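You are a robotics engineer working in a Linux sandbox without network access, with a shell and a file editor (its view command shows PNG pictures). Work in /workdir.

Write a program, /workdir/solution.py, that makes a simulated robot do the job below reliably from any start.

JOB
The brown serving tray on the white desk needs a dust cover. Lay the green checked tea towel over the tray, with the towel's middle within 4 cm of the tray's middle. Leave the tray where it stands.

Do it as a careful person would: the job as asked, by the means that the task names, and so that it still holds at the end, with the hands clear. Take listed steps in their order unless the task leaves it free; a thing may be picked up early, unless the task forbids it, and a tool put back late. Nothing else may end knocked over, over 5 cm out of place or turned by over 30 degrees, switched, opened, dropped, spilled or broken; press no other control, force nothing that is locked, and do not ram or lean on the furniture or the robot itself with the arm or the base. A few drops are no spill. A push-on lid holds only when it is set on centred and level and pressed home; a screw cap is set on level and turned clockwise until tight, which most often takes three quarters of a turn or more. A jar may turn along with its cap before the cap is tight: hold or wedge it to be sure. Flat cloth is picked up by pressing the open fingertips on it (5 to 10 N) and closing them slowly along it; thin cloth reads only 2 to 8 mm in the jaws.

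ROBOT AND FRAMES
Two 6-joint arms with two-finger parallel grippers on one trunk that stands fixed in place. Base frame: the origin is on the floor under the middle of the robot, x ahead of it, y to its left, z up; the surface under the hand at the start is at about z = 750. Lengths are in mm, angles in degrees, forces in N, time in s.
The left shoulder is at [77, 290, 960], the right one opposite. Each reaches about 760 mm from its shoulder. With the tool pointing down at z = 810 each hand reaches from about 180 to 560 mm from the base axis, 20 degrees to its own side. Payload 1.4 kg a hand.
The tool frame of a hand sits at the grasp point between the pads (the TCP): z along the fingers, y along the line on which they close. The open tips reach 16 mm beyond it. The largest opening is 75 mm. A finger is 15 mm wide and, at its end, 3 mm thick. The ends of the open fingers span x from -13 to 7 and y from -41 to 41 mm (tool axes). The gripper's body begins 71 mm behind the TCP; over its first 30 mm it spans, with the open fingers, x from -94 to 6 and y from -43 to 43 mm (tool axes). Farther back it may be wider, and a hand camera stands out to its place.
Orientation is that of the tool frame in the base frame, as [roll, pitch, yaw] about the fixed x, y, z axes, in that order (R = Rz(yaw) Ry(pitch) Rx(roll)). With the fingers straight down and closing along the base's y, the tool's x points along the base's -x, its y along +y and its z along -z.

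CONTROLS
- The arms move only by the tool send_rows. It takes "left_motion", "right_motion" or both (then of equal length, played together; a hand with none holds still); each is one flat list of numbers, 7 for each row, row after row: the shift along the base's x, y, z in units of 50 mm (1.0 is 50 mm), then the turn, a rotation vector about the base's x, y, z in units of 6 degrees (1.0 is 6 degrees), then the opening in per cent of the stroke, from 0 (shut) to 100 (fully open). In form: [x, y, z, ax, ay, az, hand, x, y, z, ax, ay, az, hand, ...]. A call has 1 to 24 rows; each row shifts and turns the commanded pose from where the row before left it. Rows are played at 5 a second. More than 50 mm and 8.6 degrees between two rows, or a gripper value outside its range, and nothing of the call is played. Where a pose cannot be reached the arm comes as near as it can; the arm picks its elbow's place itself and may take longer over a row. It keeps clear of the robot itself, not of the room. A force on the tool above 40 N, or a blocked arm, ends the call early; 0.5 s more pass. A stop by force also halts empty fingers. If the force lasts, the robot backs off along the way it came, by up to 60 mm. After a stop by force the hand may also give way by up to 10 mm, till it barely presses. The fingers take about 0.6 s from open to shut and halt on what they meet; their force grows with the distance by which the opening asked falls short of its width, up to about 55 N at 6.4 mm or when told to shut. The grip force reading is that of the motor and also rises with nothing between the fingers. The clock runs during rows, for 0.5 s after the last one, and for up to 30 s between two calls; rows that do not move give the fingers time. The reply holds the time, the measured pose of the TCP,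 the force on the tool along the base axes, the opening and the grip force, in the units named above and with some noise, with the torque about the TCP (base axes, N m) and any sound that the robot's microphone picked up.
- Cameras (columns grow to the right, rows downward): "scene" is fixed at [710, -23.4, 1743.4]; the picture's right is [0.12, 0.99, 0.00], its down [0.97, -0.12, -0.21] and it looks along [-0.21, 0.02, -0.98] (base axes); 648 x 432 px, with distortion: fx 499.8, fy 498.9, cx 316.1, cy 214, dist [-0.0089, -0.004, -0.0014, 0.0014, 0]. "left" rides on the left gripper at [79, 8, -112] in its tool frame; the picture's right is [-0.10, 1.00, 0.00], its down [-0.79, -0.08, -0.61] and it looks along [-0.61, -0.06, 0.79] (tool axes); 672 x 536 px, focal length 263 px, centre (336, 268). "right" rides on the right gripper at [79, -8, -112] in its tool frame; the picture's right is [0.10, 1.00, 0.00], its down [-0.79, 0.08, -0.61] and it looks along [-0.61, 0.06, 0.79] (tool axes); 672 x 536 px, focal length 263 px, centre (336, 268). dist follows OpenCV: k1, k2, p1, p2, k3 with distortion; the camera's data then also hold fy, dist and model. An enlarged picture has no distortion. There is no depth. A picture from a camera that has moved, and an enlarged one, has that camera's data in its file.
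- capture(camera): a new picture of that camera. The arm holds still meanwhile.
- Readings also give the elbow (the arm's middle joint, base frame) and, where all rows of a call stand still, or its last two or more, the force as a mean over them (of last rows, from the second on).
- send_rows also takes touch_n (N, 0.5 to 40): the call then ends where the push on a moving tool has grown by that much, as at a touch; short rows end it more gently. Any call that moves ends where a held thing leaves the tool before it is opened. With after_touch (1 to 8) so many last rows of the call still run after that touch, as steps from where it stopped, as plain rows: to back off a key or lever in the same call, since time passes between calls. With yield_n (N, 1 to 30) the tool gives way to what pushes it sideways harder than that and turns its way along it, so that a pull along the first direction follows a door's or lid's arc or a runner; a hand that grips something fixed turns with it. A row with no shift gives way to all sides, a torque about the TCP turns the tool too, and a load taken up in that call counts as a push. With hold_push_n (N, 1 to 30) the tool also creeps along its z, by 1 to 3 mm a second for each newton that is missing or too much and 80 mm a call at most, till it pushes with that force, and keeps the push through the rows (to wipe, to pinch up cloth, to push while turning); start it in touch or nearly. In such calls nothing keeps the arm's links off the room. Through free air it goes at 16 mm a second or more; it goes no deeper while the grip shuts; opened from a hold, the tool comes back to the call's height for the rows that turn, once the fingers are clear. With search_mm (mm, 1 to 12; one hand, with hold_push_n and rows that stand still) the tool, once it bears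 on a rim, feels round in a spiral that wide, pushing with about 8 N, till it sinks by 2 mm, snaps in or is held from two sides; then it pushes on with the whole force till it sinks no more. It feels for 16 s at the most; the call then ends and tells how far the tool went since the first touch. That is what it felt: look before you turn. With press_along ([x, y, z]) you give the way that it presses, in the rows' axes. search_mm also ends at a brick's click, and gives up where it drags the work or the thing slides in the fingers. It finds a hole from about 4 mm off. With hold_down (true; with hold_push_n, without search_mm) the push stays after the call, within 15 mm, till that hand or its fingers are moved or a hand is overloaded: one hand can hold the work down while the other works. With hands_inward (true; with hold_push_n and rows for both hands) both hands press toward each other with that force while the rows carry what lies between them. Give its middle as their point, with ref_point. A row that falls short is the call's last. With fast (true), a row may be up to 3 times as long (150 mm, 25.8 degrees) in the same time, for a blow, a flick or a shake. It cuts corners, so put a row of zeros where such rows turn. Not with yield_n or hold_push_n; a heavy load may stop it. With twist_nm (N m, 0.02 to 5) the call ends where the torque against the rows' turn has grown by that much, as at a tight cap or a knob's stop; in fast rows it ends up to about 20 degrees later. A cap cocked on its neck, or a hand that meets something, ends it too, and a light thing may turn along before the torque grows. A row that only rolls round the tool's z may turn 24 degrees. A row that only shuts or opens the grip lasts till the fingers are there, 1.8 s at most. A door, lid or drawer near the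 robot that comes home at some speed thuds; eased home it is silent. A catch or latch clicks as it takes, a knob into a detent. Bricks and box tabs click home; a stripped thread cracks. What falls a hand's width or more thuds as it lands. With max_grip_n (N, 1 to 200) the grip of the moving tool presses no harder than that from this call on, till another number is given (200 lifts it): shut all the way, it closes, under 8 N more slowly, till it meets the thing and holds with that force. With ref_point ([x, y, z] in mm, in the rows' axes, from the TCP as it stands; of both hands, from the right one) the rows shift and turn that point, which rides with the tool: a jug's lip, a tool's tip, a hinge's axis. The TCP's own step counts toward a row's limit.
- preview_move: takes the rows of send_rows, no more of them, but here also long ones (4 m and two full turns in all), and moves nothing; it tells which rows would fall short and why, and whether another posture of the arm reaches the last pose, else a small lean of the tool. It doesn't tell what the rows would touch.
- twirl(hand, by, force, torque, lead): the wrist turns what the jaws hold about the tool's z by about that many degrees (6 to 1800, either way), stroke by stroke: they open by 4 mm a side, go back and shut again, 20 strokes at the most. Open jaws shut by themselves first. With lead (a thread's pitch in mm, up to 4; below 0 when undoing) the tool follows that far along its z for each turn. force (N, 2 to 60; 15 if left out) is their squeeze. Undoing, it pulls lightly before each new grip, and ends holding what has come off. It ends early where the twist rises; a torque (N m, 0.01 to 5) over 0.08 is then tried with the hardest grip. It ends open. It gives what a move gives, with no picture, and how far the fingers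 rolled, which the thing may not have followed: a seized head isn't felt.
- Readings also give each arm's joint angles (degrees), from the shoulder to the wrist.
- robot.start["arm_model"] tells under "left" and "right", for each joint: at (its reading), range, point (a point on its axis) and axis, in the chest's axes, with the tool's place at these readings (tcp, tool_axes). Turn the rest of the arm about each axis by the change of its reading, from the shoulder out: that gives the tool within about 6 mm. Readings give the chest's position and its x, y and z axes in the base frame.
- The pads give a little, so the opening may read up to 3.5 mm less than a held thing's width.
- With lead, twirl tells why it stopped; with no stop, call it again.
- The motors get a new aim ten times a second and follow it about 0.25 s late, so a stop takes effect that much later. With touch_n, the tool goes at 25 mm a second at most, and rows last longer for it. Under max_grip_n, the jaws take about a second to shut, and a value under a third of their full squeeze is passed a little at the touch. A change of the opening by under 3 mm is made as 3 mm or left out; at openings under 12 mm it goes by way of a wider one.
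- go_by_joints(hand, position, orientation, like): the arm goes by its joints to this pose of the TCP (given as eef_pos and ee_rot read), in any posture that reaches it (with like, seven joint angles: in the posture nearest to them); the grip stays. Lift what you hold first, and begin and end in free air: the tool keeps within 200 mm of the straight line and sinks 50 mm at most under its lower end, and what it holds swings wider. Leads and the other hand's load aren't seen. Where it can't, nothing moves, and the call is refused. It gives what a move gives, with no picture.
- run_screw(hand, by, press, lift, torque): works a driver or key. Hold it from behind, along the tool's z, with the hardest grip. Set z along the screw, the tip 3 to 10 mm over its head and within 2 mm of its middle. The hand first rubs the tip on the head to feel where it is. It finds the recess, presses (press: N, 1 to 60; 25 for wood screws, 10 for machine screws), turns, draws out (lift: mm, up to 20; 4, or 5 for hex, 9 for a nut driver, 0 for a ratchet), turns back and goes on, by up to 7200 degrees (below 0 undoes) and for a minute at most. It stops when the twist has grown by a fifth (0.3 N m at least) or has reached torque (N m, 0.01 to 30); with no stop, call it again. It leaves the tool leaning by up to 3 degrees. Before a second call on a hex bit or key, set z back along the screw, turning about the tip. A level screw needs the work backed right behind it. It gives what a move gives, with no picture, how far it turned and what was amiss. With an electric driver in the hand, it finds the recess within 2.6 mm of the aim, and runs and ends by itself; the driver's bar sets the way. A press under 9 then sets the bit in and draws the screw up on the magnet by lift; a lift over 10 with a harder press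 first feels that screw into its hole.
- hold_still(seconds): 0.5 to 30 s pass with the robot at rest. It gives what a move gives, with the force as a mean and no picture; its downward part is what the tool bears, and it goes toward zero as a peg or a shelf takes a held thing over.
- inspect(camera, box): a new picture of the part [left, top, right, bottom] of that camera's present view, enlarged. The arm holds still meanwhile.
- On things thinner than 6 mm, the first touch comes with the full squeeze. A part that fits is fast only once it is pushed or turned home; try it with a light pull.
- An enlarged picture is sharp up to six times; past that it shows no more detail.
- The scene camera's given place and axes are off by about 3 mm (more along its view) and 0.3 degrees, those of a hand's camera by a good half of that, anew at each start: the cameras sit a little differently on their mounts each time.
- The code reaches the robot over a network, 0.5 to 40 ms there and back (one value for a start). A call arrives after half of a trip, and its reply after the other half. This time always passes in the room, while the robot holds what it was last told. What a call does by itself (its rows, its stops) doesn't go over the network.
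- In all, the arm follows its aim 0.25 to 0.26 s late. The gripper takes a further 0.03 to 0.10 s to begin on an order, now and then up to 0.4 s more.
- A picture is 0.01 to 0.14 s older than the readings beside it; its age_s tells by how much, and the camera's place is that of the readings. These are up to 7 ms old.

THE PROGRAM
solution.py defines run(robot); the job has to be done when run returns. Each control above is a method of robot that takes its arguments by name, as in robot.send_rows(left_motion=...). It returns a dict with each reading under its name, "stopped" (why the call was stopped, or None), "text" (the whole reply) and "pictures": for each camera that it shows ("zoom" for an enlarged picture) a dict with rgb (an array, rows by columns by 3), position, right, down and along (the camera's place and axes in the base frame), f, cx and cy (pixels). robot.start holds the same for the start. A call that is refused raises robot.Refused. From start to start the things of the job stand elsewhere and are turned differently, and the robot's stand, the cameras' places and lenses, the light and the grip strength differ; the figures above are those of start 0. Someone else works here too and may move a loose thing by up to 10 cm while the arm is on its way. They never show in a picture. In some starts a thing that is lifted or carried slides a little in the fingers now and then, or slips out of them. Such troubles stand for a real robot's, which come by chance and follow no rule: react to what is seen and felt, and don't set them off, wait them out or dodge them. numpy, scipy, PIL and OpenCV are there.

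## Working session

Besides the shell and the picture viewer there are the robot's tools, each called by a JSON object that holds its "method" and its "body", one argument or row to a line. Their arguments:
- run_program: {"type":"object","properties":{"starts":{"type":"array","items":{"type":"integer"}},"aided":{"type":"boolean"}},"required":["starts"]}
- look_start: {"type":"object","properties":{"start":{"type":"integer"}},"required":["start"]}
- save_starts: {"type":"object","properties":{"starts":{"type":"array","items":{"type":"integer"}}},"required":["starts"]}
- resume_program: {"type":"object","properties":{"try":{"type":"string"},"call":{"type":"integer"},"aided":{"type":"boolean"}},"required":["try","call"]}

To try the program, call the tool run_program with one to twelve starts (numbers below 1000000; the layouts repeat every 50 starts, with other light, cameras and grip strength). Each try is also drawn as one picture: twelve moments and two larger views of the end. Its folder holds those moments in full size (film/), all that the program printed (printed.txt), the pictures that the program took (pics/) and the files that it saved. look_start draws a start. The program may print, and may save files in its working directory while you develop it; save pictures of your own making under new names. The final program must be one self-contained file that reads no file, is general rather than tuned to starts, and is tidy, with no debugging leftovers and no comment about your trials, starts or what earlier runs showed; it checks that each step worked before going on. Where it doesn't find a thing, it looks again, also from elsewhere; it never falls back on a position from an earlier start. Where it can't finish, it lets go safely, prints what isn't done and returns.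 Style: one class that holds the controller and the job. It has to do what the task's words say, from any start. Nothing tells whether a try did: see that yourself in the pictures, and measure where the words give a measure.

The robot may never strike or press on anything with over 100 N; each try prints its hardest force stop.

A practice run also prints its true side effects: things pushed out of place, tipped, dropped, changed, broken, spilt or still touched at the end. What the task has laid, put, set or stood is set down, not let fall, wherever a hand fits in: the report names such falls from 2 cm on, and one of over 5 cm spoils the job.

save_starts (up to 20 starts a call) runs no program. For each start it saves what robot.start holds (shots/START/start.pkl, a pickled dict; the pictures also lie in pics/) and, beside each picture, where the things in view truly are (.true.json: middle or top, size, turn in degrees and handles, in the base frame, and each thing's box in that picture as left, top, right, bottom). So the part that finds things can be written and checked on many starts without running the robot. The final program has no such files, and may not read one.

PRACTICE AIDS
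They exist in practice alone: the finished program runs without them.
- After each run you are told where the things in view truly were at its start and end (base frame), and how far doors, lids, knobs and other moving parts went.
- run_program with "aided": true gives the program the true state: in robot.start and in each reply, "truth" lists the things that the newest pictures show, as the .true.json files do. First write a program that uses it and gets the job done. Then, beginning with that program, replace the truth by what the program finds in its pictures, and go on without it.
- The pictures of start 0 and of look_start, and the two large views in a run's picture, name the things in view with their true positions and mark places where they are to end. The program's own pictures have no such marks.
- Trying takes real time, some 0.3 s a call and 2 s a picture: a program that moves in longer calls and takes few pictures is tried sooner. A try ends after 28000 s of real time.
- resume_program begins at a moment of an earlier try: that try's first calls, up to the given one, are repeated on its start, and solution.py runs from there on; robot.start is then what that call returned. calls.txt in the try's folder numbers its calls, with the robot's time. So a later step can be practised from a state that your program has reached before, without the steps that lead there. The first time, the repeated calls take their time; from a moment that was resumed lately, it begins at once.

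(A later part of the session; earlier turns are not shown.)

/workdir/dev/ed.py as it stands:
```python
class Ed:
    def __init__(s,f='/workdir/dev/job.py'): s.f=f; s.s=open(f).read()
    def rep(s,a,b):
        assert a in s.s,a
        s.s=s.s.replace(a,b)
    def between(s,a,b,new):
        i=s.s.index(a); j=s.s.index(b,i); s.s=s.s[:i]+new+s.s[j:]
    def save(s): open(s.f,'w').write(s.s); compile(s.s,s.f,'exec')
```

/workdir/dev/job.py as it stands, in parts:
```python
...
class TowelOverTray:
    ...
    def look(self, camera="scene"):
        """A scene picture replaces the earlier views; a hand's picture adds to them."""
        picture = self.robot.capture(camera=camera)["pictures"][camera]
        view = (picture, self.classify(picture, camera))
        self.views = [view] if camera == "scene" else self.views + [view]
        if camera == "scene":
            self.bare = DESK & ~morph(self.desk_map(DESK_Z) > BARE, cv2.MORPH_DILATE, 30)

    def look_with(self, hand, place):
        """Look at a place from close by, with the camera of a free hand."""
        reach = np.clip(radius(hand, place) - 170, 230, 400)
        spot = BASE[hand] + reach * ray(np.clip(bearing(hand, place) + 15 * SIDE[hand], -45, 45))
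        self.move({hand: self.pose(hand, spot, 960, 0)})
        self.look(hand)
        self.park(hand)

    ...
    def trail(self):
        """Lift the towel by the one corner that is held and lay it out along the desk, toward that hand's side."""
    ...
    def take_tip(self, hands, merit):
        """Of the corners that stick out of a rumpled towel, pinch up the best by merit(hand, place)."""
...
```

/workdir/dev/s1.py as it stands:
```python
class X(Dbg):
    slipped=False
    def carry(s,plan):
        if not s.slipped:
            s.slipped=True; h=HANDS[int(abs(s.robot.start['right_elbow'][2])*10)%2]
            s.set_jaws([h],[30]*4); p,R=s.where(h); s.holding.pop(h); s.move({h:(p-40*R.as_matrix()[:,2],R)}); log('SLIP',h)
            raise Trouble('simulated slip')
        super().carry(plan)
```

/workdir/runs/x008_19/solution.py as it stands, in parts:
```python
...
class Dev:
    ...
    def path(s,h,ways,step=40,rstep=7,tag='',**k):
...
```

View /workdir/pics/m1.png

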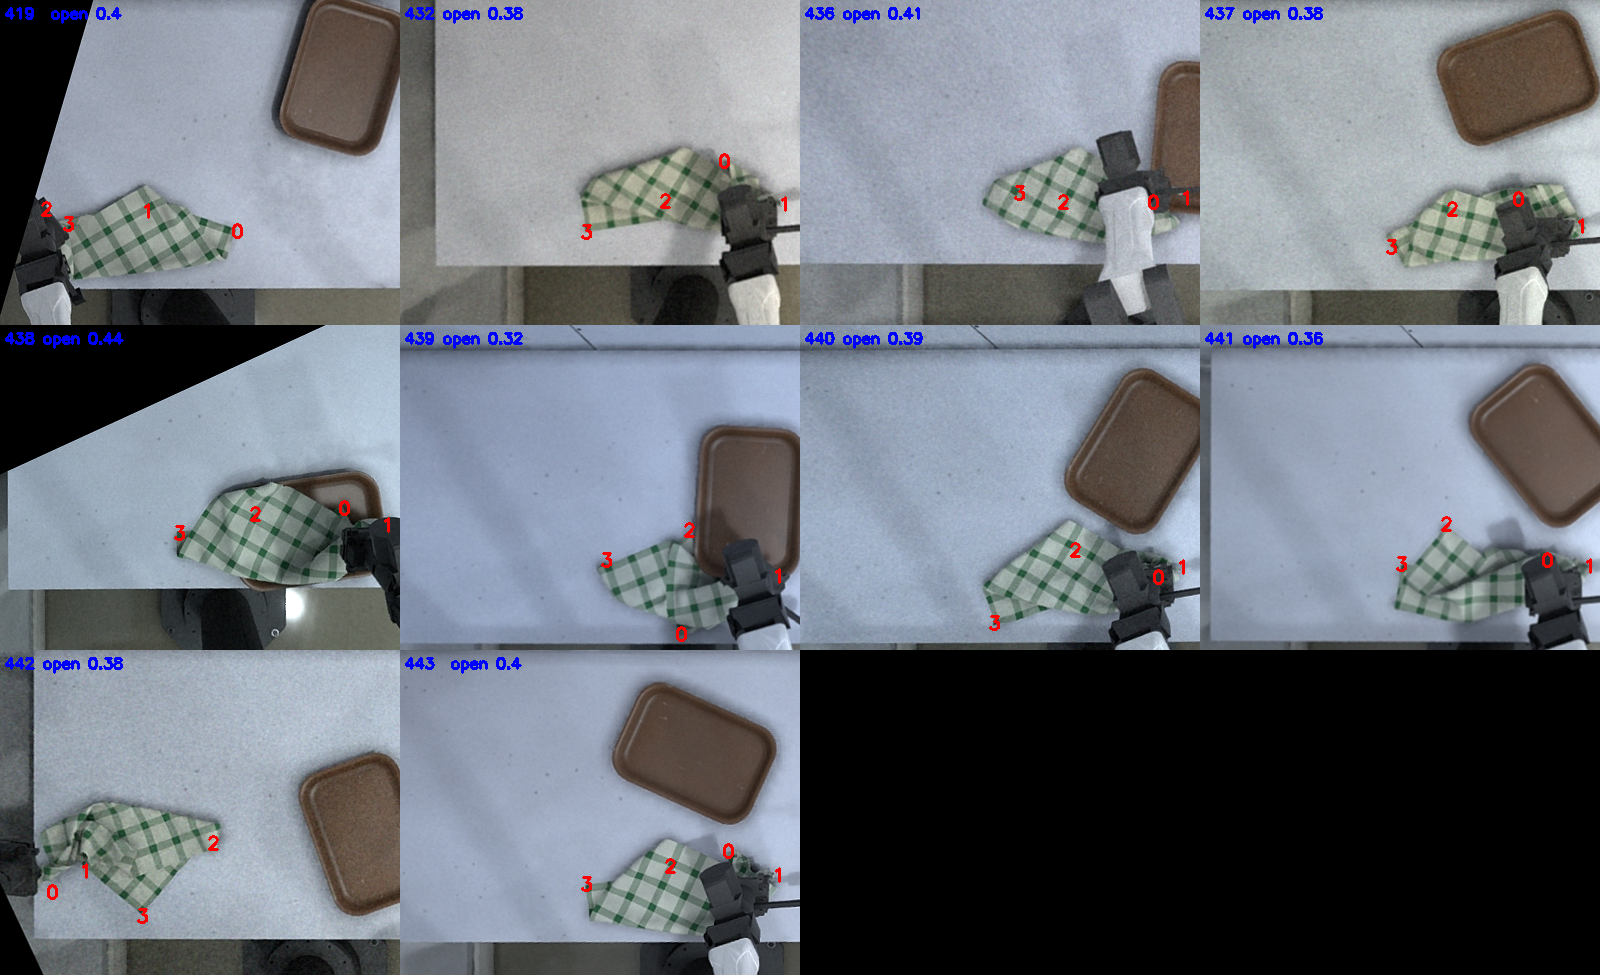

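View /workdir/pics/m.png

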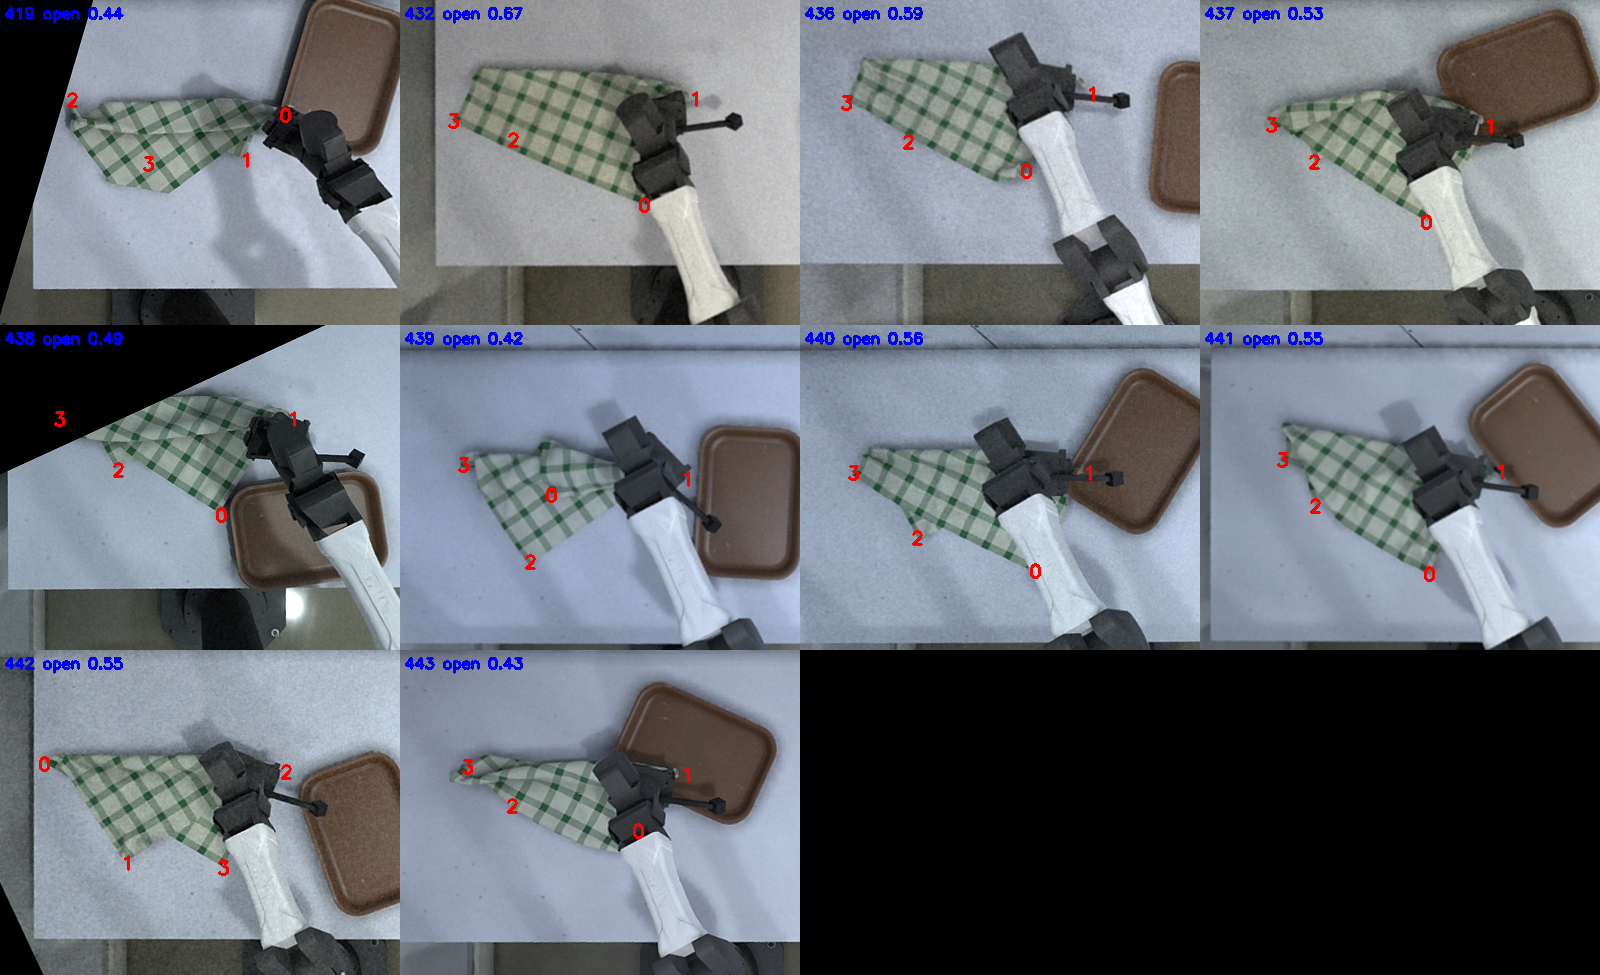

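```bash
cd /workdir; cat > dev/p12.py <<'EOF'
import sys; sys.path.insert(0,'dev')
from ed import Ed
e=Ed()
e.rep('''        tip = end + np.array([-width * length, width ** 2 - diagonal ** 2 / 2]) / diagonal
        self.take_tip(["left"], lambda hand, place: -norm(place - tip))
''','''        self.look()
        self.look_with("left", end - (200, 80))
        self.take_tip(["left"], lambda hand, place: -place[0])
''')
e.rep('''merit(hand, place)."""
        self.look()
''','''merit(hand, place)."""
''')
e.rep('''        self.trail()
        self.take_tip(''','''        self.trail()
        self.look()
        self.take_tip(''')
e.save()
EOF
python3 dev/p12.py; cat dev/job.py dev/dbg.py dev/s1.py > solution.py
```

```text
(no output)
```

{"method": "run_program", "body": {
  "starts": [419,432,437,438,440,441,443,444,446,447],
  "aided": true
}}

```text
start 419: the program ran to its end; ended at 274 s after 135 calls; force stops 0; side effects: none; picture: runs/047_start419/film.png
truly, at the start (base frame, mm): tea towel middle [550.0, 171.0, 751.0], its own corners [[337.0, 307.0, 752.0], [350.0, 12.0, 751.0], [766.0, 35.0, 754.0], [748.0, 332.0, 752.0]], 99% lying open; tray top [693.0, -185.0, 754.0], turned -17.0 degrees
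truly, at the end (base frame, mm): tea towel middle [712.0, -170.0, 763.0], its own corners [[820.0, -336.0, 751.0], [661.0, -339.0, 751.0], [534.0, -5.0, 754.0], [741.0, 36.0, 781.0]], 69% lying open; tray top [693.0, -185.0, 754.0], turned -17.0 degrees; sponge middle [526.0, -550.0, 766.0]
Setback: simulated slip.
Done: the towel's middle is 28 mm from the tray's and 87% of the tray is covered.

start 432: the program ran to its end; ended at 575 s after 274 calls; force stops 0; side effects: none; picture: runs/047_start432/film.png
truly, at the start (base frame, mm): tea towel middle [600.0, 171.0, 751.0], its own corners [[387.0, 307.0, 752.0], [400.0, 12.0, 751.0], [816.0, 35.0, 754.0], [798.0, 331.0, 752.0]], 99% lying open; tray top [527.0, -449.0, 754.0], turned -169.0 degrees; serving tray middle [527.0, -449.0, 761.0], turned -169.0 degrees
truly, at the end (base frame, mm): tea towel middle [545.0, -407.0, 762.0], its own corners [[597.0, -606.0, 760.0], [432.0, -597.0, 751.0], [433.0, -203.0, 761.0], [563.0, -267.0, 752.0]], 62% lying open; tray top [526.0, -448.0, 754.0], turned -169.0 degrees; serving tray middle [526.0, -448.0, 761.0], turned -169.0 degrees
Setback: simulated slip.
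Setback: the towel does not open out.
Setback: the towel does not open out.
Setback: the towel's middle is 46 mm from the tray's and 73% of the tray is covered.
Setback: a corner of the towel lies where it cannot be pinched.
Setback: a corner of the towel lies where it cannot be pinched.
Not done: the towel does not lie over the tray as asked.

start 437: the program ran to its end; ended at 602 s after 299 calls; force stops 0; side effects: none; picture: runs/047_start437/film.png
truly, at the start (base frame, mm): tea towel middle [550.0, 271.0, 751.0], its own corners [[337.0, 407.0, 752.0], [350.0, 112.0, 751.0], [766.0, 135.0, 754.0], [748.0, 432.0, 752.0]], 99% lying open; tray top [689.0, -138.0, 754.0], turned -71.0 degrees; sponge middle [499.0, -450.0, 766.0]; serving tray middle [689.0, -138.0, 761.0], turned -71.0 degrees
truly, at the end (base frame, mm): tea towel middle [696.0, -139.0, 764.0], its own corners [[828.0, -312.0, 751.0], [640.0, -353.0, 769.0], [529.0, 33.0, 754.0], [716.0, 55.0, 767.0]], 66% lying open; tray top [689.0, -138.0, 754.0], turned -71.0 degrees; sponge middle [499.0, -450.0, 766.0]
Setback: simulated slip.
Setback: the towel does not open out.
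Setback: the hands do not hold the corners that were meant.
Setback: the towel does not open out.
Done: the towel's middle is 10 mm from the tray's and 97% of the tray is covered.

start 438: the program ran to its end; ended at 357 s after 167 calls; force stops 0; side effects: none; picture: runs/047_start438/film.png
truly, at the start (base frame, mm): tea towel middle [600.0, 221.0, 751.0], its own corners [[387.0, 357.0, 752.0], [400.0, 62.0, 751.0], [816.0, 85.0, 754.0], [798.0, 381.0, 752.0]], 99% lying open; tray top [434.0, -116.0, 754.0], turned -82.0 degrees; serving tray middle [434.0, -116.0, 761.0], turned -82.0 degrees; sponge middle [359.0, -500.0, 766.0]
truly, at the end (base frame, mm): tea towel middle [467.0, 247.0, 759.0], its own corners [[415.0, 74.0, 752.0], [505.0, 100.0, 774.0], [419.0, 401.0, 752.0], [453.0, 344.0, 756.0]], 31% lying open; tray top [434.0, -116.0, 754.0], turned -82.0 degrees; sponge middle [359.0, -500.0, 766.0]; serving tray middle [434.0, -116.0, 761.0], turned -82.0 degrees
Setback: simulated slip.
Setback: the towel does not open out.
Setback: no corner of the towel lies free and within reach.
Setback: no corner of the towel lies free and within reach.
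Setback: no corner of the towel lies free and within reach.
Setback: no corner of the towel lies free and within reach.
Not done: the towel does not lie over the tray as asked.

start 440: the program ran to its end; ended at 229 s after 112 calls; force stops 0; side effects: none; picture: runs/047_start440/film.png
truly, at the start (base frame, mm): tea towel middle [500.0, 271.0, 751.0], its own corners [[287.0, 407.0, 752.0], [300.0, 112.0, 751.0], [716.0, 135.0, 754.0], [698.0, 432.0, 752.0]], 99% lying open; tray top [596.0, -178.0, 754.0], turned -32.0 degrees; serving tray middle [596.0, -178.0, 761.0], turned -32.0 degrees; sponge middle [400.0, -409.0, 766.0]
truly, at the end (base frame, mm): tea towel middle [614.0, -176.0, 764.0], its own corners [[672.0, -73.0, 754.0], [781.0, -271.0, 781.0], [439.0, -331.0, 754.0], [442.0, -68.0, 751.0]], 71% lying open; tray top [596.0, -178.0, 754.0], turned -32.0 degrees; sponge middle [400.0, -409.0, 766.0]
Setback: simulated slip.
Done: the towel's middle is 5 mm from the tray's and 97% of the tray is covered.

start 441: the program ran to its end; ended at 676 s after 327 calls; force stops 0; side effects: none; picture: runs/047_start441/film.png
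truly, at the start (base frame, mm): tea towel middle [500.0, 221.0, 751.0], its own corners [[287.0, 357.0, 752.0], [300.0, 62.0, 751.0], [716.0, 85.0, 754.0], [698.0, 382.0, 752.0]], 99% lying open; tray top [608.0, -194.0, 754.0], turned -141.0 degrees; serving tray middle [608.0, -194.0, 761.0], turned -141.0 degrees
truly, at the end (base frame, mm): tea towel middle [617.0, -169.0, 764.0], its own corners [[629.0, -343.0, 761.0], [478.0, -330.0, 758.0], [546.0, 52.0, 761.0], [738.0, 2.0, 752.0]], 63% lying open; tray top [608.0, -194.0, 754.0], turned -141.0 degrees; sponge middle [444.0, -500.0, 766.0]
Setback: simulated slip.
Setback: the towel does not open out.
Setback: the towel's middle is 265 mm from the tray's and 0% of the tray is covered.
Setback: the hands do not hold the corners that were meant.
Setback: the towel's middle is 31 mm from the tray's and 80% of the tray is covered.
Setback: a corner of the towel lies where it cannot be pinched.
Not done: the towel does not lie over the tray as asked.

start 443: the program ran to its end; ended at 517 s after 245 calls; force stops 0; side effects: none; picture: runs/047_start443/film.png
truly, at the start (base frame, mm): tea towel middle [550.0, 271.0, 751.0], its own corners [[337.0, 407.0, 752.0], [350.0, 112.0, 751.0], [766.0, 135.0, 754.0], [748.0, 432.0, 752.0]], 99% lying open; tray top [644.0, -94.0, 754.0], turned -114.0 degrees; serving tray middle [644.0, -94.0, 761.0], turned -114.0 degrees
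truly, at the end (base frame, mm): tea towel middle [652.0, -88.0, 764.0], its own corners [[650.0, -300.0, 754.0], [492.0, -247.0, 755.0], [606.0, 147.0, 757.0], [759.0, 53.0, 754.0]], 65% lying open; tray top [644.0, -94.0, 754.0], turned -114.0 degrees; sponge middle [590.0, -450.0, 766.0]
Setback: simulated slip.
Setback: the towel does not open out.
Setback: an arm did not get where it was sent.
Done: the towel's middle is 13 mm from the tray's and 94% of the tray is covered.

start 444: the program ran to its end; ended at 302 s after 151 calls; force stops 0; side effects: none; picture: runs/047_start444/film.png
truly, at the start (base frame, mm): tea towel middle [550.0, 271.0, 751.0], its own corners [[337.0, 407.0, 752.0], [350.0, 112.0, 751.0], [766.0, 135.0, 754.0], [748.0, 432.0, 752.0]], 99% lying open; tray top [395.0, -211.0, 754.0], turned -47.0 degrees; serving tray middle [395.0, -211.0, 761.0], turned -47.0 degrees
truly, at the end (base frame, mm): tea towel middle [413.0, -212.0, 764.0], its own corners [[439.0, -398.0, 753.0], [542.0, -358.0, 756.0], [469.0, 18.0, 753.0], [217.0, -107.0, 765.0]], 63% lying open; tray top [395.0, -211.0, 754.0], turned -47.0 degrees; sponge middle [450.0, -528.0, 766.0]; serving tray middle [395.0, -211.0, 761.0], turned -47.0 degrees
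Setback: simulated slip.
Done: the towel's middle is 18 mm from the tray's and 86% of the tray is covered.

start 446: the program ran to its end; ended at 927 s after 439 calls; force stops 0; side effects: none; picture: runs/047_start446/film.png
truly, at the start (base frame, mm): tea towel middle [500.0, 271.0, 751.0], its own corners [[287.0, 407.0, 752.0], [300.0, 112.0, 751.0], [716.0, 135.0, 754.0], [698.0, 432.0, 752.0]], 99% lying open; tray top [570.0, -227.0, 754.0], turned 173.0 degrees; serving tray middle [570.0, -227.0, 761.0], turned 173.0 degrees; sponge middle [400.0, -481.0, 766.0]
truly, at the end (base frame, mm): tea towel middle [378.0, 336.0, 764.0], its own corners [[366.0, 229.0, 756.0], [323.0, 155.0, 767.0], [357.0, 368.0, 756.0], [371.0, 391.0, 772.0]], 29% lying open; tray top [569.0, -227.0, 754.0], turned 173.0 degrees; sponge middle [400.0, -479.0, 766.0]
Setback: simulated slip.
Setback: the towel does not open out.
Setback: the towel does not open out.
Setback: the towel does not open out.
Setback: the towel does not open out.
Setback: the towel does not open out.
Not done: the towel does not lie over the tray as asked.

start 447: the program ran to its end; ended at 1195 s after 581 calls; force stops 0; side effects: none; picture: runs/047_start447/film.png
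truly, at the start (base frame, mm): tea towel middle [550.0, 221.0, 751.0], its own corners [[337.0, 357.0, 752.0], [350.0, 62.0, 751.0], [766.0, 85.0, 754.0], [748.0, 382.0, 752.0]], 99% lying open; tray top [503.0, -224.0, 754.0], turned 75.0 degrees; serving tray middle [503.0, -224.0, 761.0], turned 75.0 degrees
truly, at the end (base frame, mm): tea towel middle [415.0, 312.0, 766.0], its own corners [[402.0, 263.0, 751.0], [332.0, 174.0, 783.0], [426.0, 404.0, 751.0], [438.0, 453.0, 751.0]], 24% lying open; tray top [503.0, -224.0, 754.0], turned 75.0 degrees; sponge middle [309.0, -500.0, 766.0]; serving tray middle [503.0, -224.0, 761.0], turned 75.0 degrees
truly, parts that move: lower desk drawer slides from 0 (shut) to 270 (open) mm: 0 at the start, 0 to 0 on the way, 0 at the end; upper desk drawer slides from 0 (shut) to 270 (open) mm: 0 at the start, 0 to 0 on the way, 0 at the end
Setback: simulated slip.
Setback: the towel's middle is 85 mm from the tray's and 61% of the tray is covered.
Setback: the towel does not open out.
Setback: the towel's middle is 62 mm from the tray's and 60% of the tray is covered.
Setback: the towel's middle is 64 mm from the tray's and 58% of the tray is covered.
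Setback: the towel does not open out.
Not done: the towel does not lie over the tray as asked.
```

```bash
cd /workdir; cp dev/job.py dev/job_v11.py; awk 'length>120{print NR": "$0}' dev/job.py; sed -n '/def measure/,$p' dev/job.py; python3 -m pyflakes dev/job.py 2>&1 | head
```

```text
531:                 if beyond["right"] > 0 or beyond["left"] > 260 or crossed or arm_gap(spots["left"], spots["right"]) < 50:
639:         aside = max((s for s in range(0, 71, 10) if radius(OTHER[hand], places[OTHER[hand]] + s * across) < 550), default=0)
689:         self.go(*(self.pair(middle + share * (goal - middle), np.interp(share, [0, 0.75], [low, hang_height(plan.length)]),
724:         start, end = (np.array([max(self.front + 130, 360), y]) for y in {"left": (-60, 400), "right": (220, -240)}[hand])
765:         if found is None or (norm(found.place - self.tray.place) < 12 and abs(wrap(found.angle - self.tray.angle, 180)) < 8):
    def measure(self, plan):
        """The towel's middle, the share of the tray that it covers and the share of it that lies open."""
        self.look()
        evidence, size = self.towel_map(RIM_Z - 8), np.array(TOWEL_SIZE) - 25
        box = self.fit_box(evidence, size)
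        offset = GRID - box.place
        inside = box_distance(offset @ ray(box.angle), offset @ ray(box.angle + 90), size) < 0
        cloth = (evidence > 0) | (inside & (evidence == 0))
        if not cloth.any():
            raise Trouble("the towel does not show")
        spread = cloth.sum() * CELL ** 2 / np.prod(TOWEL_SIZE)
        # The cloth that doesn't show is gathered at the edge that was held.
        middle = GRID[cloth].mean(0) + np.clip(75 * (0.92 - spread), 0, 20) * plan.way * ray(plan.heading)
        return Result(middle, cloth[self.tray_distance(GRID) < 0].mean(), spread)

    def tray_moved(self):
        """Look for the tray again and tell whether it stands elsewhere now."""
        self.look()
        found = self.fit_tray()
        if found is None or (norm(found.place - self.tray.place) < 12 and abs(wrap(found.angle - self.tray.angle, 180)) < 8):
            return False
        self.tray = found
        return True

    def survey(self):
        """Find the tray, the ends of the desk and what else stands on it."""
        self.park(*HANDS)
        self.tray = self.find(self.fit_tray, "right")
        if self.tray is None:
            raise Trouble("the tray was not found")
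        self.front, self.wall = self.find_desk_ends()
        self.look("right")
        self.clutter = GRID[::4, ::4][self.sponge_map(RIM_Z)[::4, ::4]]

    def pick_up(self, hold, plan):
        """Take two corners of the flat towel, the nearer one first."""
        second, first = sorted(HANDS, key=lambda hand: -radius(hand, hold[hand].place))
        if radius(second, self.grip_spot(second, hold[second])[0]) > PINCH_REACH:
            hold[second] = self.draw_near(second, hold[second], hold[first])
        else:
            self.take(first, hold[first])
        self.make_room(first, self.grip_spot(second, hold[second])[0], self.span(plan.width))
        self.take(second, self.locate_corner(hold[second], second))
        return plan

    def put_down(self, plan):
        """Lay the hanging towel on the tray; while it lands badly, lift it again and aim off."""
        drift = np.zeros(2)
        self.tray_moved()
        for tolerance, least_spread in ((17, 0.74), (22, 0.72), (math.inf, 0.69)):
            for _ in range(2):
                plan = self.plan_lay(plan.way, plan.width, plan.length, drift)
                self.carry(plan)
                if not self.tray_moved():
                    break
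            stages = self.arc(plan)
            self.go(*stages, step=18)
            self.go(stages[-1])
            middle, _, spread = self.measure(plan)
            tow = self.tows(middle[None], plan.end[None], plan.heading, plan.way, plan.width, plan.length)[0]
            error = norm(middle + tow - self.tray.place)
            if error < math.hypot(norm(plan.middle - self.tray.place), tolerance) and spread > least_spread:
                break
            drift += [0.8 * (middle - plan.landing) @ ray(plan.heading + turn) for turn in (0, 90)]
            self.go(*reversed(stages), step=25)
        else:
            raise Trouble("the towel does not open out")
        if tow.any():
            self.tow(plan, tow)
        self.let_go(*self.holding)
        return plan

    def take_tip(self, hands, merit):
        """Of the corners that stick out of a rumpled towel, pinch up the best by merit(hand, place)."""
        cloth = GRID[self.towel_map() > 0].astype(np.float32)
        tips = cv2.approxPolyDP(cv2.convexHull(cloth), 10, True)[:, 0] if len(cloth) else []
        corners = [self.fit_corner(Corner(tip, heading(cloth.mean(0) - tip)), 20) for tip in tips]
        options = [(hand, c) for hand in hands for c in corners if c and self.pinchable(hand, c)]
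        if not options:
            raise Trouble("no corner of the towel lies free and within reach")
        self.take(*max(options, key=lambda option: merit(option[0], option[1].place)))

    def unfold(self):
        """Get two neighbouring corners of a rumpled towel in hand.

        Trailed from one corner, the towel ends in the opposite one. Laid down by these two,
        it is folded along its diagonal and the other two corners stick out.
        """
        if not self.holding:
            self.take_tip(HANDS, lambda hand, place: -abs(radius(hand, place) - 420))
        (first,) = self.holding
        self.trail()
        self.look()
        self.take_tip([OTHER[first]], lambda hand, place: norm(place - self.where(first)[0][:2]))
        (width, length), diagonal = TOWEL_SIZE, norm(TOWEL_SIZE)
        start, end = np.array([max(self.front + 30, 290), 150]), np.array([self.front + 340, 150])
        fold = Plan(0, 1, diagonal, length, 0, start, end, None, None)
        self.hang(fold)
        self.carry(fold)
        self.go(*self.arc(fold), step=18)
        self.let_go("left")
        self.look()
        self.look_with("left", end - (200, 80))
        self.take_tip(["left"], lambda hand, place: -place[0])
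        if self.edge()[2] < self.span(np.mean(TOWEL_SIZE)):
            width, length = length, width
        return max((self.plan_lay(way, width, length) for way in (1, -1)), key=lambda plan: plan.score)

    def cover_tray(self):
        """One go at the job, however the towel lies or hangs."""
        if self.tray is None:
            self.survey()
        towel = None if self.holding else self.find(self.fit_towel, "left")
        choice = towel and self.choose_hold(towel)
        plan = self.pick_up(*choice) if choice else self.unfold()
        self.hang(plan)
        middle, cover, _ = self.measure(self.put_down(plan))
        error = norm(middle - self.tray.place)
        report = f"the towel's middle is {error:.0f} mm from the tray's and {cover:.0%} of the tray is covered"
        if error > MOST_ERROR or cover < LEAST_COVER:
            raise Trouble(report)
        return report

    def free_hands(self):
        """After a mishap, keep one corner at most and take the other hand away."""
        kept = [hand for hand in self.holding if self.holds(hand)][-1:]
        self.let_go(*(hand for hand in HANDS if hand not in kept))

    def run(self):
        mishaps = (Trouble, self.robot.Refused)
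        for _ in range(6):
            try:
                print(f"Done: {self.cover_tray()}.")
                return
            except mishaps as mishap:
                print(f"Setback: {mishap}.")
                self.free_hands()
        if self.holding:
            with contextlib.suppress(*mishaps):
                self.trail()
            self.let_go(*self.holding)
        print("Not done: the towel does not lie over the tray as asked.")


def run(robot):
    TowelOverTray(robot).run()
python3.13: No module named pyflakes
```

```bash
cd /workdir && wc -l dev/job.py && sed -n 1,330p dev/job.py
```

```text
891 dev/job.py
"""Lay a tea towel over a serving tray.

Both hands pinch up two neighbouring corners of the towel, let it hang flat between
them and lower it along a slope, so that it unrolls over the tray.
Lengths are in mm and angles in degrees, in the base frame.
"""
import contextlib
import math
from collections import namedtuple

import cv2
import numpy as np
from numpy.linalg import norm
from scipy.spatial.transform import Rotation

HANDS = ("left", "right")
SIDE = {"left": 1, "right": -1}
OTHER = {"left": "right", "right": "left"}
BASE = {"left": np.array([60.0, 300.0]), "right": np.array([60.0, -300.0])}  # first joints' axes
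SHOULDER_Z, UPPER_ARM, FOREARM = 960.0, 264.0, 252.0
PINCH_REACH, FULL_REACH, ARM_GAP = 585.0, 755.0, 175.0

DESK_Z, RIM_Z, RELEASE_Z = 750.0, 772.0, 810.0
TOWEL_SIZE = (418.0, 296.0)
TRAY_SIZE, TRAY_ROUNDING = (300.0, 210.0), 45.0
MOST_ERROR, LEAST_COVER = 40.0, 0.85

STROKE, FINGERTIP, HAND_CAMERA = 75.0, (4.0, 0.0, 16.0), (79.0, 0.0, -112.0)
PINCH_OPENING = 55  # per cent of the stroke
MARGIN = 8.0        # between an open fingertip and the edge of the cloth
FOLD_WIDTHS = (1.0, 8.0)  # what the jaws read with a fold of cloth between them
FIRM_GRIP = 30.0    # jaws that push less, in N, have stalled on their way
GRIP_DEPTH = 38.0   # how far from a corner a pinch usually holds the edge
TOW_LEAD = 10.0     # how much farther than the hand a towed towel gets, as its slack comes out

CELL = 2.5          # the desk is mapped in square cells of this size
GRID = np.stack(np.meshgrid(np.arange(100, 1000, CELL), np.arange(-800, 700, CELL), indexing="ij"), -1)
DESK = (abs(GRID - (525, -25)) < (225, 475)).all(-1)  # cells that lie on the desk wherever it stands
UNSEEN, BARE, PALE, GREEN, BROWN, VIVID = range(6)

Fit = namedtuple("Fit", "place angle match seen")
Corner = namedtuple("Corner", "place inward")  # inward: heading of its bisector
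Grip = namedtuple("Grip", "depth force")        # depth: how far from the corner it holds the edge
# landing, middle: where the towel's middle is to lie before and after it is towed
Plan = namedtuple("Plan", "score way width length heading start end landing middle")
Result = namedtuple("Result", "middle cover spread")


class Trouble(Exception):
    """A step did not work."""


def ray(angle):
    return np.array([math.cos(math.radians(angle)), math.sin(math.radians(angle))])


def heading(vector):
    return math.degrees(math.atan2(vector[1], vector[0]))


def wrap(angle, period=360):
    return (angle + period / 2) % period - period / 2


def change(before, after):
    """The shift and the rotation vector that lead from one pose to another."""
    return after[0] - before[0], (after[1] * before[1].inv()).as_rotvec(degrees=True)


def lean(attitude):
    """The angle between the fingers and straight down."""
    return math.degrees(math.acos(np.clip(-attitude.as_matrix()[2, 2], -1, 1)))


def bearing(hand, point):
    return heading(point[:2] - BASE[hand])


def radius(hand, points):
    return norm(np.asarray(points)[..., :2] - BASE[hand], axis=-1)


def carry_reach(z):
    """How far from its first joint a level hand reaches at a height."""
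    return np.interp(z, [810, 960, 1070, 1180], [745, 760, 742, 695])


def hang_height(length):
    """The height of the hands at which the towel hangs clear of all on the desk."""
    return DESK_Z + length + 8


def segment_distance(points, a, b):
    share = np.clip(np.sum((points - a) * (b - a), -1) / np.sum((b - a) ** 2, -1), 0, 1)
    return norm(a + share[..., None] * (b - a) - points, axis=-1)


def arm_gap(left, right):
    """How near, seen from above, each hand comes to the other arm."""
    return np.minimum(segment_distance(left, BASE["right"], right), segment_distance(right, BASE["left"], left))


def box_distance(u, v, size, rounding=0.0):
    """Signed distance from a rectangle with rounded corners, in its own axes."""
    du, dv = abs(u) - size[0] / 2 + rounding, abs(v) - size[1] / 2 + rounding
    return np.hypot(np.maximum(du, 0), np.maximum(dv, 0)) + np.minimum(np.maximum(du, dv), 0) - rounding


def morph(mask, operation, size):
    cells = int(size / CELL) | 1
    disc = cv2.getStructuringElement(cv2.MORPH_ELLIPSE, (cells, cells))
    return cv2.morphologyEx(mask.astype(np.uint8), operation, disc) > 0


class TowelOverTray:
    def __init__(self, robot):
        self.robot = robot
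        self.state = dict(robot.start)
        self.opening = {hand: 100 for hand in HANDS}
        self.holding = {}  # hand: its Grip
        self.twists = {hand: 0.0 for hand in HANDS}  # hand: its yaw against the heading of the towel it carries
        self.views = []
        self.bare = DESK
        self.tray = None
        self.front = self.wall = None
        self.clutter = np.zeros((0, 2))

    # ------------------------------------------------------------ arm geometry

    @staticmethod
    def strain(hand, point, attitude):
        """Above zero where the pose overtaxes the arm or takes the hand's camera too near the trunk."""
        x_axis, _, z_axis = attitude.as_matrix().T
        wrist = point - 44 * x_axis - 166.3 * z_axis
        pitch = math.atan2(z_axis[:2] @ ray(bearing(hand, wrist)), z_axis[2]) % (2 * math.pi)
        out = radius(hand, wrist) - 20 - 74 * math.sin(pitch)
        up = wrist[2] - SHOULDER_Z - 74 * math.cos(pitch)
        stretch = math.hypot(out, up)
        elbow = math.acos(np.clip((stretch ** 2 - UPPER_ARM ** 2 - FOREARM ** 2) / (2 * UPPER_ARM * FOREARM), -1, 1))
        shoulder = math.atan2(out, up) - math.atan2(FOREARM * math.sin(elbow), UPPER_ARM + FOREARM * math.cos(elbow))
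        bend = math.degrees(pitch - shoulder - elbow) - 13.75
        camera = point + attitude.apply(HAND_CAMERA)
        return max(stretch - 503, 215 - stretch, abs(bend) - 83, min(195 - camera[0], 895 - camera[2]))

    def pose(self, hand, place, z, tilt, roll=0.0, skew=0.0, most=90):
        """A pose whose fingers lean outward by the reachable tilt nearest to the one asked.

        roll turns the tool about its fingers; skew turns it about the vertical.
        """
        point = np.array([*place, z], float)
        tried = []
        for angle in sorted(range(-20, int(most) + 1, 2), key=lambda t: abs(t - tilt)):
            attitude = Rotation.from_euler("ZYZ", [bearing(hand, point) + skew, 180 - angle, -roll], degrees=True)
            tried.append((self.strain(hand, point, attitude), attitude))
            if tried[-1][0] <= 0:
                break
        return point, min(tried, key=lambda t: t[0])[1]

    def where(self, hand):
        return (np.array(self.state[hand + "_eef_pos"], float),
                Rotation.from_euler("xyz", self.state[hand + "_ee_rot"], degrees=True))

    def fingertips(self, hand):
        point, attitude = self.where(hand)
        return point + attitude.apply(FINGERTIP)

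    # ------------------------------------------------------------------ motion

    def send(self, rows, **options):
        motions = {hand + "_motion": np.ravel(r).astype(float).tolist() for hand, r in rows.items()}
        reply = self.robot.send_rows(**motions, **options)
        self.state.update(reply)
        return reply

    def waypoints(self, stages, step):
        """The poses of the hands, row by row, on straight ways through the stages."""
        path = [{hand: self.where(hand) for hand in stages[0]}]
        for stage in stages:
            start = path[-1]
            changes = {hand: change(start[hand], stage[hand]) for hand in stage}
            count = max(1, *(math.ceil(max(norm(s) / step, norm(t) / 7)) for s, t in changes.values()))
            path += [{hand: (start[hand][0] + share * s, Rotation.from_rotvec(share * t, degrees=True) * start[hand][1])
                      for hand, (s, t) in changes.items()} for share in np.arange(1, count + 1) / count]
        return path

    def miss(self, poses):
        return max(norm(self.where(hand)[0] - point) for hand, (point, _) in poses.items())

    def move(self, *stages, step=40):
        """Take the hands through stages of {hand: pose}; returns the waypoints that they did not get to."""
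        path = self.waypoints(stages, step)
        while len(path) > 1:
            part, held = path[:25], self.all_held()
            rows = {hand: [] for hand in path[0]}
            for before, after in zip(part, part[1:]):
                for hand in rows:
                    shift, turn = change(before[hand], after[hand])
                    rows[hand].append([*(shift / 50), *(turn / 6), self.opening[hand]])
            reply = self.send(rows)
            if reply["stopped"] or "out of reach" in reply["text"] or held != self.all_held():
                reached = np.argmin([self.miss(poses) for poses in part])
                return path[min(reached + 2, len(path) - 1):]
            path = path[len(part) - 1:]
        return []

    def go(self, *stages, step=40):
        """Move, going on after a row that fell short, and make sure that the hands have arrived."""
        goal = stages[-1]
        for _ in range(4):
            stages = self.move(*stages, step=step)
            if not self.all_held():
                raise Trouble("the towel slipped out of the fingers")
            if self.miss(goal) < (15 if stages else 35):
                return
            stages = stages or [goal]
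        if self.miss(goal) > 35:
            raise Trouble("an arm did not get where it was sent")

    def set_jaws(self, hands, openings, **options):
        """Take the jaws through a series of openings while the arms stand still."""
        self.opening.update({hand: openings[-1] for hand in hands})
        self.send({hand: [[0] * 6 + [opening] for opening in openings] for hand in hands}, **options)

    def pinches(self, hand):
        width, force = self.state[hand + "_width"], self.state[hand + "_finger_force"]
        return FOLD_WIDTHS[0] < width < FOLD_WIDTHS[1] and force > FIRM_GRIP

    def holds(self, hand):
        """Empty jaws read next to nothing, and their motor pushes less than it did on the cloth."""
        return self.state[hand + "_width"] > 0.5 or self.state[hand + "_finger_force"] > 0.88 * self.holding[hand].force

    def all_held(self):
        return all(map(self.holds, self.holding))

    def park(self, *hands):
        self.move({hand: self.pose(hand, (230, SIDE[hand] * 430), 1000, 10) for hand in hands})

    # ------------------------------------------------------------------ seeing

    @staticmethod
    def project(picture, points):
        """Pixels of points in a picture; those behind the camera land outside it."""
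        offset = points - np.asarray(picture["position"])
        depth = offset @ np.asarray(picture["along"])
        x, y = (offset @ np.asarray(picture[axis]) / np.maximum(depth, 1) for axis in ("right", "down"))
        outside = (depth <= 1) | (np.hypot(x, y) > 2)
        if picture.get("dist") is not None:
            k1, k2, p1, p2, k3 = picture["dist"]
            r = x * x + y * y
            gain = 1 + k1 * r + k2 * r ** 2 + k3 * r ** 3
            x, y = x * gain + 2 * p1 * x * y + p2 * (r + 2 * x * x), y * gain + p1 * (r + 2 * y * y) + 2 * p2 * x * y
        pixels = np.stack([picture["cx"] + picture["f"] * x, picture["cy"] + picture.get("fy", picture["f"]) * y], -1)
        pixels[outside] = -100
        return pixels.astype(np.float32)

    def from_above(self, picture, image, z, outside=0.0):
        """An image redrawn on the desk's grid, true for things at height z."""
        pixels = self.project(picture, np.dstack([GRID, np.full(GRID.shape[:2], z)]))
        return cv2.remap(image, pixels, None, cv2.INTER_NEAREST, borderValue=(outside,) * 4)

    def arm_mask(self, picture):
        """The pixels of the scene picture that the arms may hide."""
        mask = np.zeros(picture["rgb"].shape[:2], np.uint8)
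        for hand in HANDS:
            point, attitude = self.where(hand)
            wrist = point + attitude.apply([-44, 0, -166])
            joints = np.array([[*BASE[hand], SHOULDER_Z], self.state[hand + "_elbow"], wrist + [0, 0, 50]])
            for a, b in zip(joints, joints[1:]):
                for centre in np.linspace(a, b, 12):
                    size = 50 * picture["f"] / norm(centre - picture["position"])
                    pixel = self.project(picture, centre[None])[0]
                    cv2.circle(mask, (int(pixel[0]), int(pixel[1])), int(size), 1, -1)
        return mask > 0

    def classify(self, picture, camera):
        """Label each pixel by its colour relative to the white desk."""
        level = np.log(cv2.GaussianBlur(picture["rgb"].astype(np.float32), (0, 0), 0.8) + 2)
        colour = np.dstack([level[..., 1] - level[..., 0], level[..., 1] - level[..., 2], level.mean(-1)])
        sample = self.from_above(picture, colour, DESK_Z, np.nan)[DESK if camera == "scene" else self.bare]
        sample = sample[np.isfinite(sample[:, 0])]
        labels = np.full(colour.shape[:2], UNSEEN, np.uint8)
        if len(sample) < 300:
            return labels
        sample = sample[sample[:, 2] >= max(np.median(sample[:, 2]), np.percentile(sample[:, 2], 95) - 0.4)]
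        white = np.median(sample[abs(sample[:, 1] - np.percentile(sample[:, 1], 25)) < 0.04], axis=0)
        greener, yellower, lighter = np.moveaxis(colour - white, -1, 0)
        labels[lighter > -0.9] = BARE
        labels[(yellower > 0.07) & (lighter > (-0.75 if camera == "scene" else -1.15))] = PALE
        labels[(greener > 0.06) & (yellower > 0.11) & (lighter > -1.5)] = GREEN
        labels[(greener > 0.3) | (yellower > 0.45)] = VIVID
        labels[(greener < -0.08) & (yellower > 0.05) & (lighter > -2)] = BROWN
        if camera == "scene":
            labels[self.arm_mask(picture)] = UNSEEN
        return labels

    def look(self, camera="scene"):
        """A scene picture replaces the earlier views; a hand's picture adds to them."""
        picture = self.robot.capture(camera=camera)["pictures"][camera]
        view = (picture, self.classify(picture, camera))
        self.views = [view] if camera == "scene" else self.views + [view]
        if camera == "scene":
            self.bare = DESK & ~morph(self.desk_map(DESK_Z) > BARE, cv2.MORPH_DILATE, 30)

    def look_with(self, hand, place):
        """Look at a place from close by, with the camera of a free hand."""
        reach = np.clip(radius(hand, place) - 170, 230, 400)
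        spot = BASE[hand] + reach * ray(np.clip(bearing(hand, place) + 15 * SIDE[hand], -45, 45))
        self.move({hand: self.pose(hand, spot, 960, 0)})
        self.look(hand)
        self.park(hand)

    def desk_map(self, z):
        cells = np.full(GRID.shape[:2], UNSEEN, np.uint8)
        for picture, labels in self.views:
            cells = np.where(cells == UNSEEN, self.from_above(picture, labels, z), cells)
        return cells

    def sponge_map(self, z):
        return morph(self.desk_map(z) == VIVID, cv2.MORPH_OPEN, 30)

    def towel_map(self, z=DESK_Z + 2):
        """1 on the towel, -1 off it and 0 where it isn't known."""
        cells = self.desk_map(z)
        green = (cells == GREEN) | (cells == VIVID)
        sponge = morph(self.sponge_map(z), cv2.MORPH_DILATE, 25)
        stripes = morph(green & ~sponge, cv2.MORPH_OPEN, 5)
        cloth = (green | (cells == PALE)) & morph(stripes, cv2.MORPH_DILATE, 70) & ~sponge
        cloth = morph(morph(cloth, cv2.MORPH_CLOSE, 15), cv2.MORPH_OPEN, 12)
        count, parts, stats, _ = cv2.connectedComponentsWithStats(cloth.astype(np.uint8))
        cloth &= stats[parts, cv2.CC_STAT_AREA] * CELL ** 2 > 2000
```

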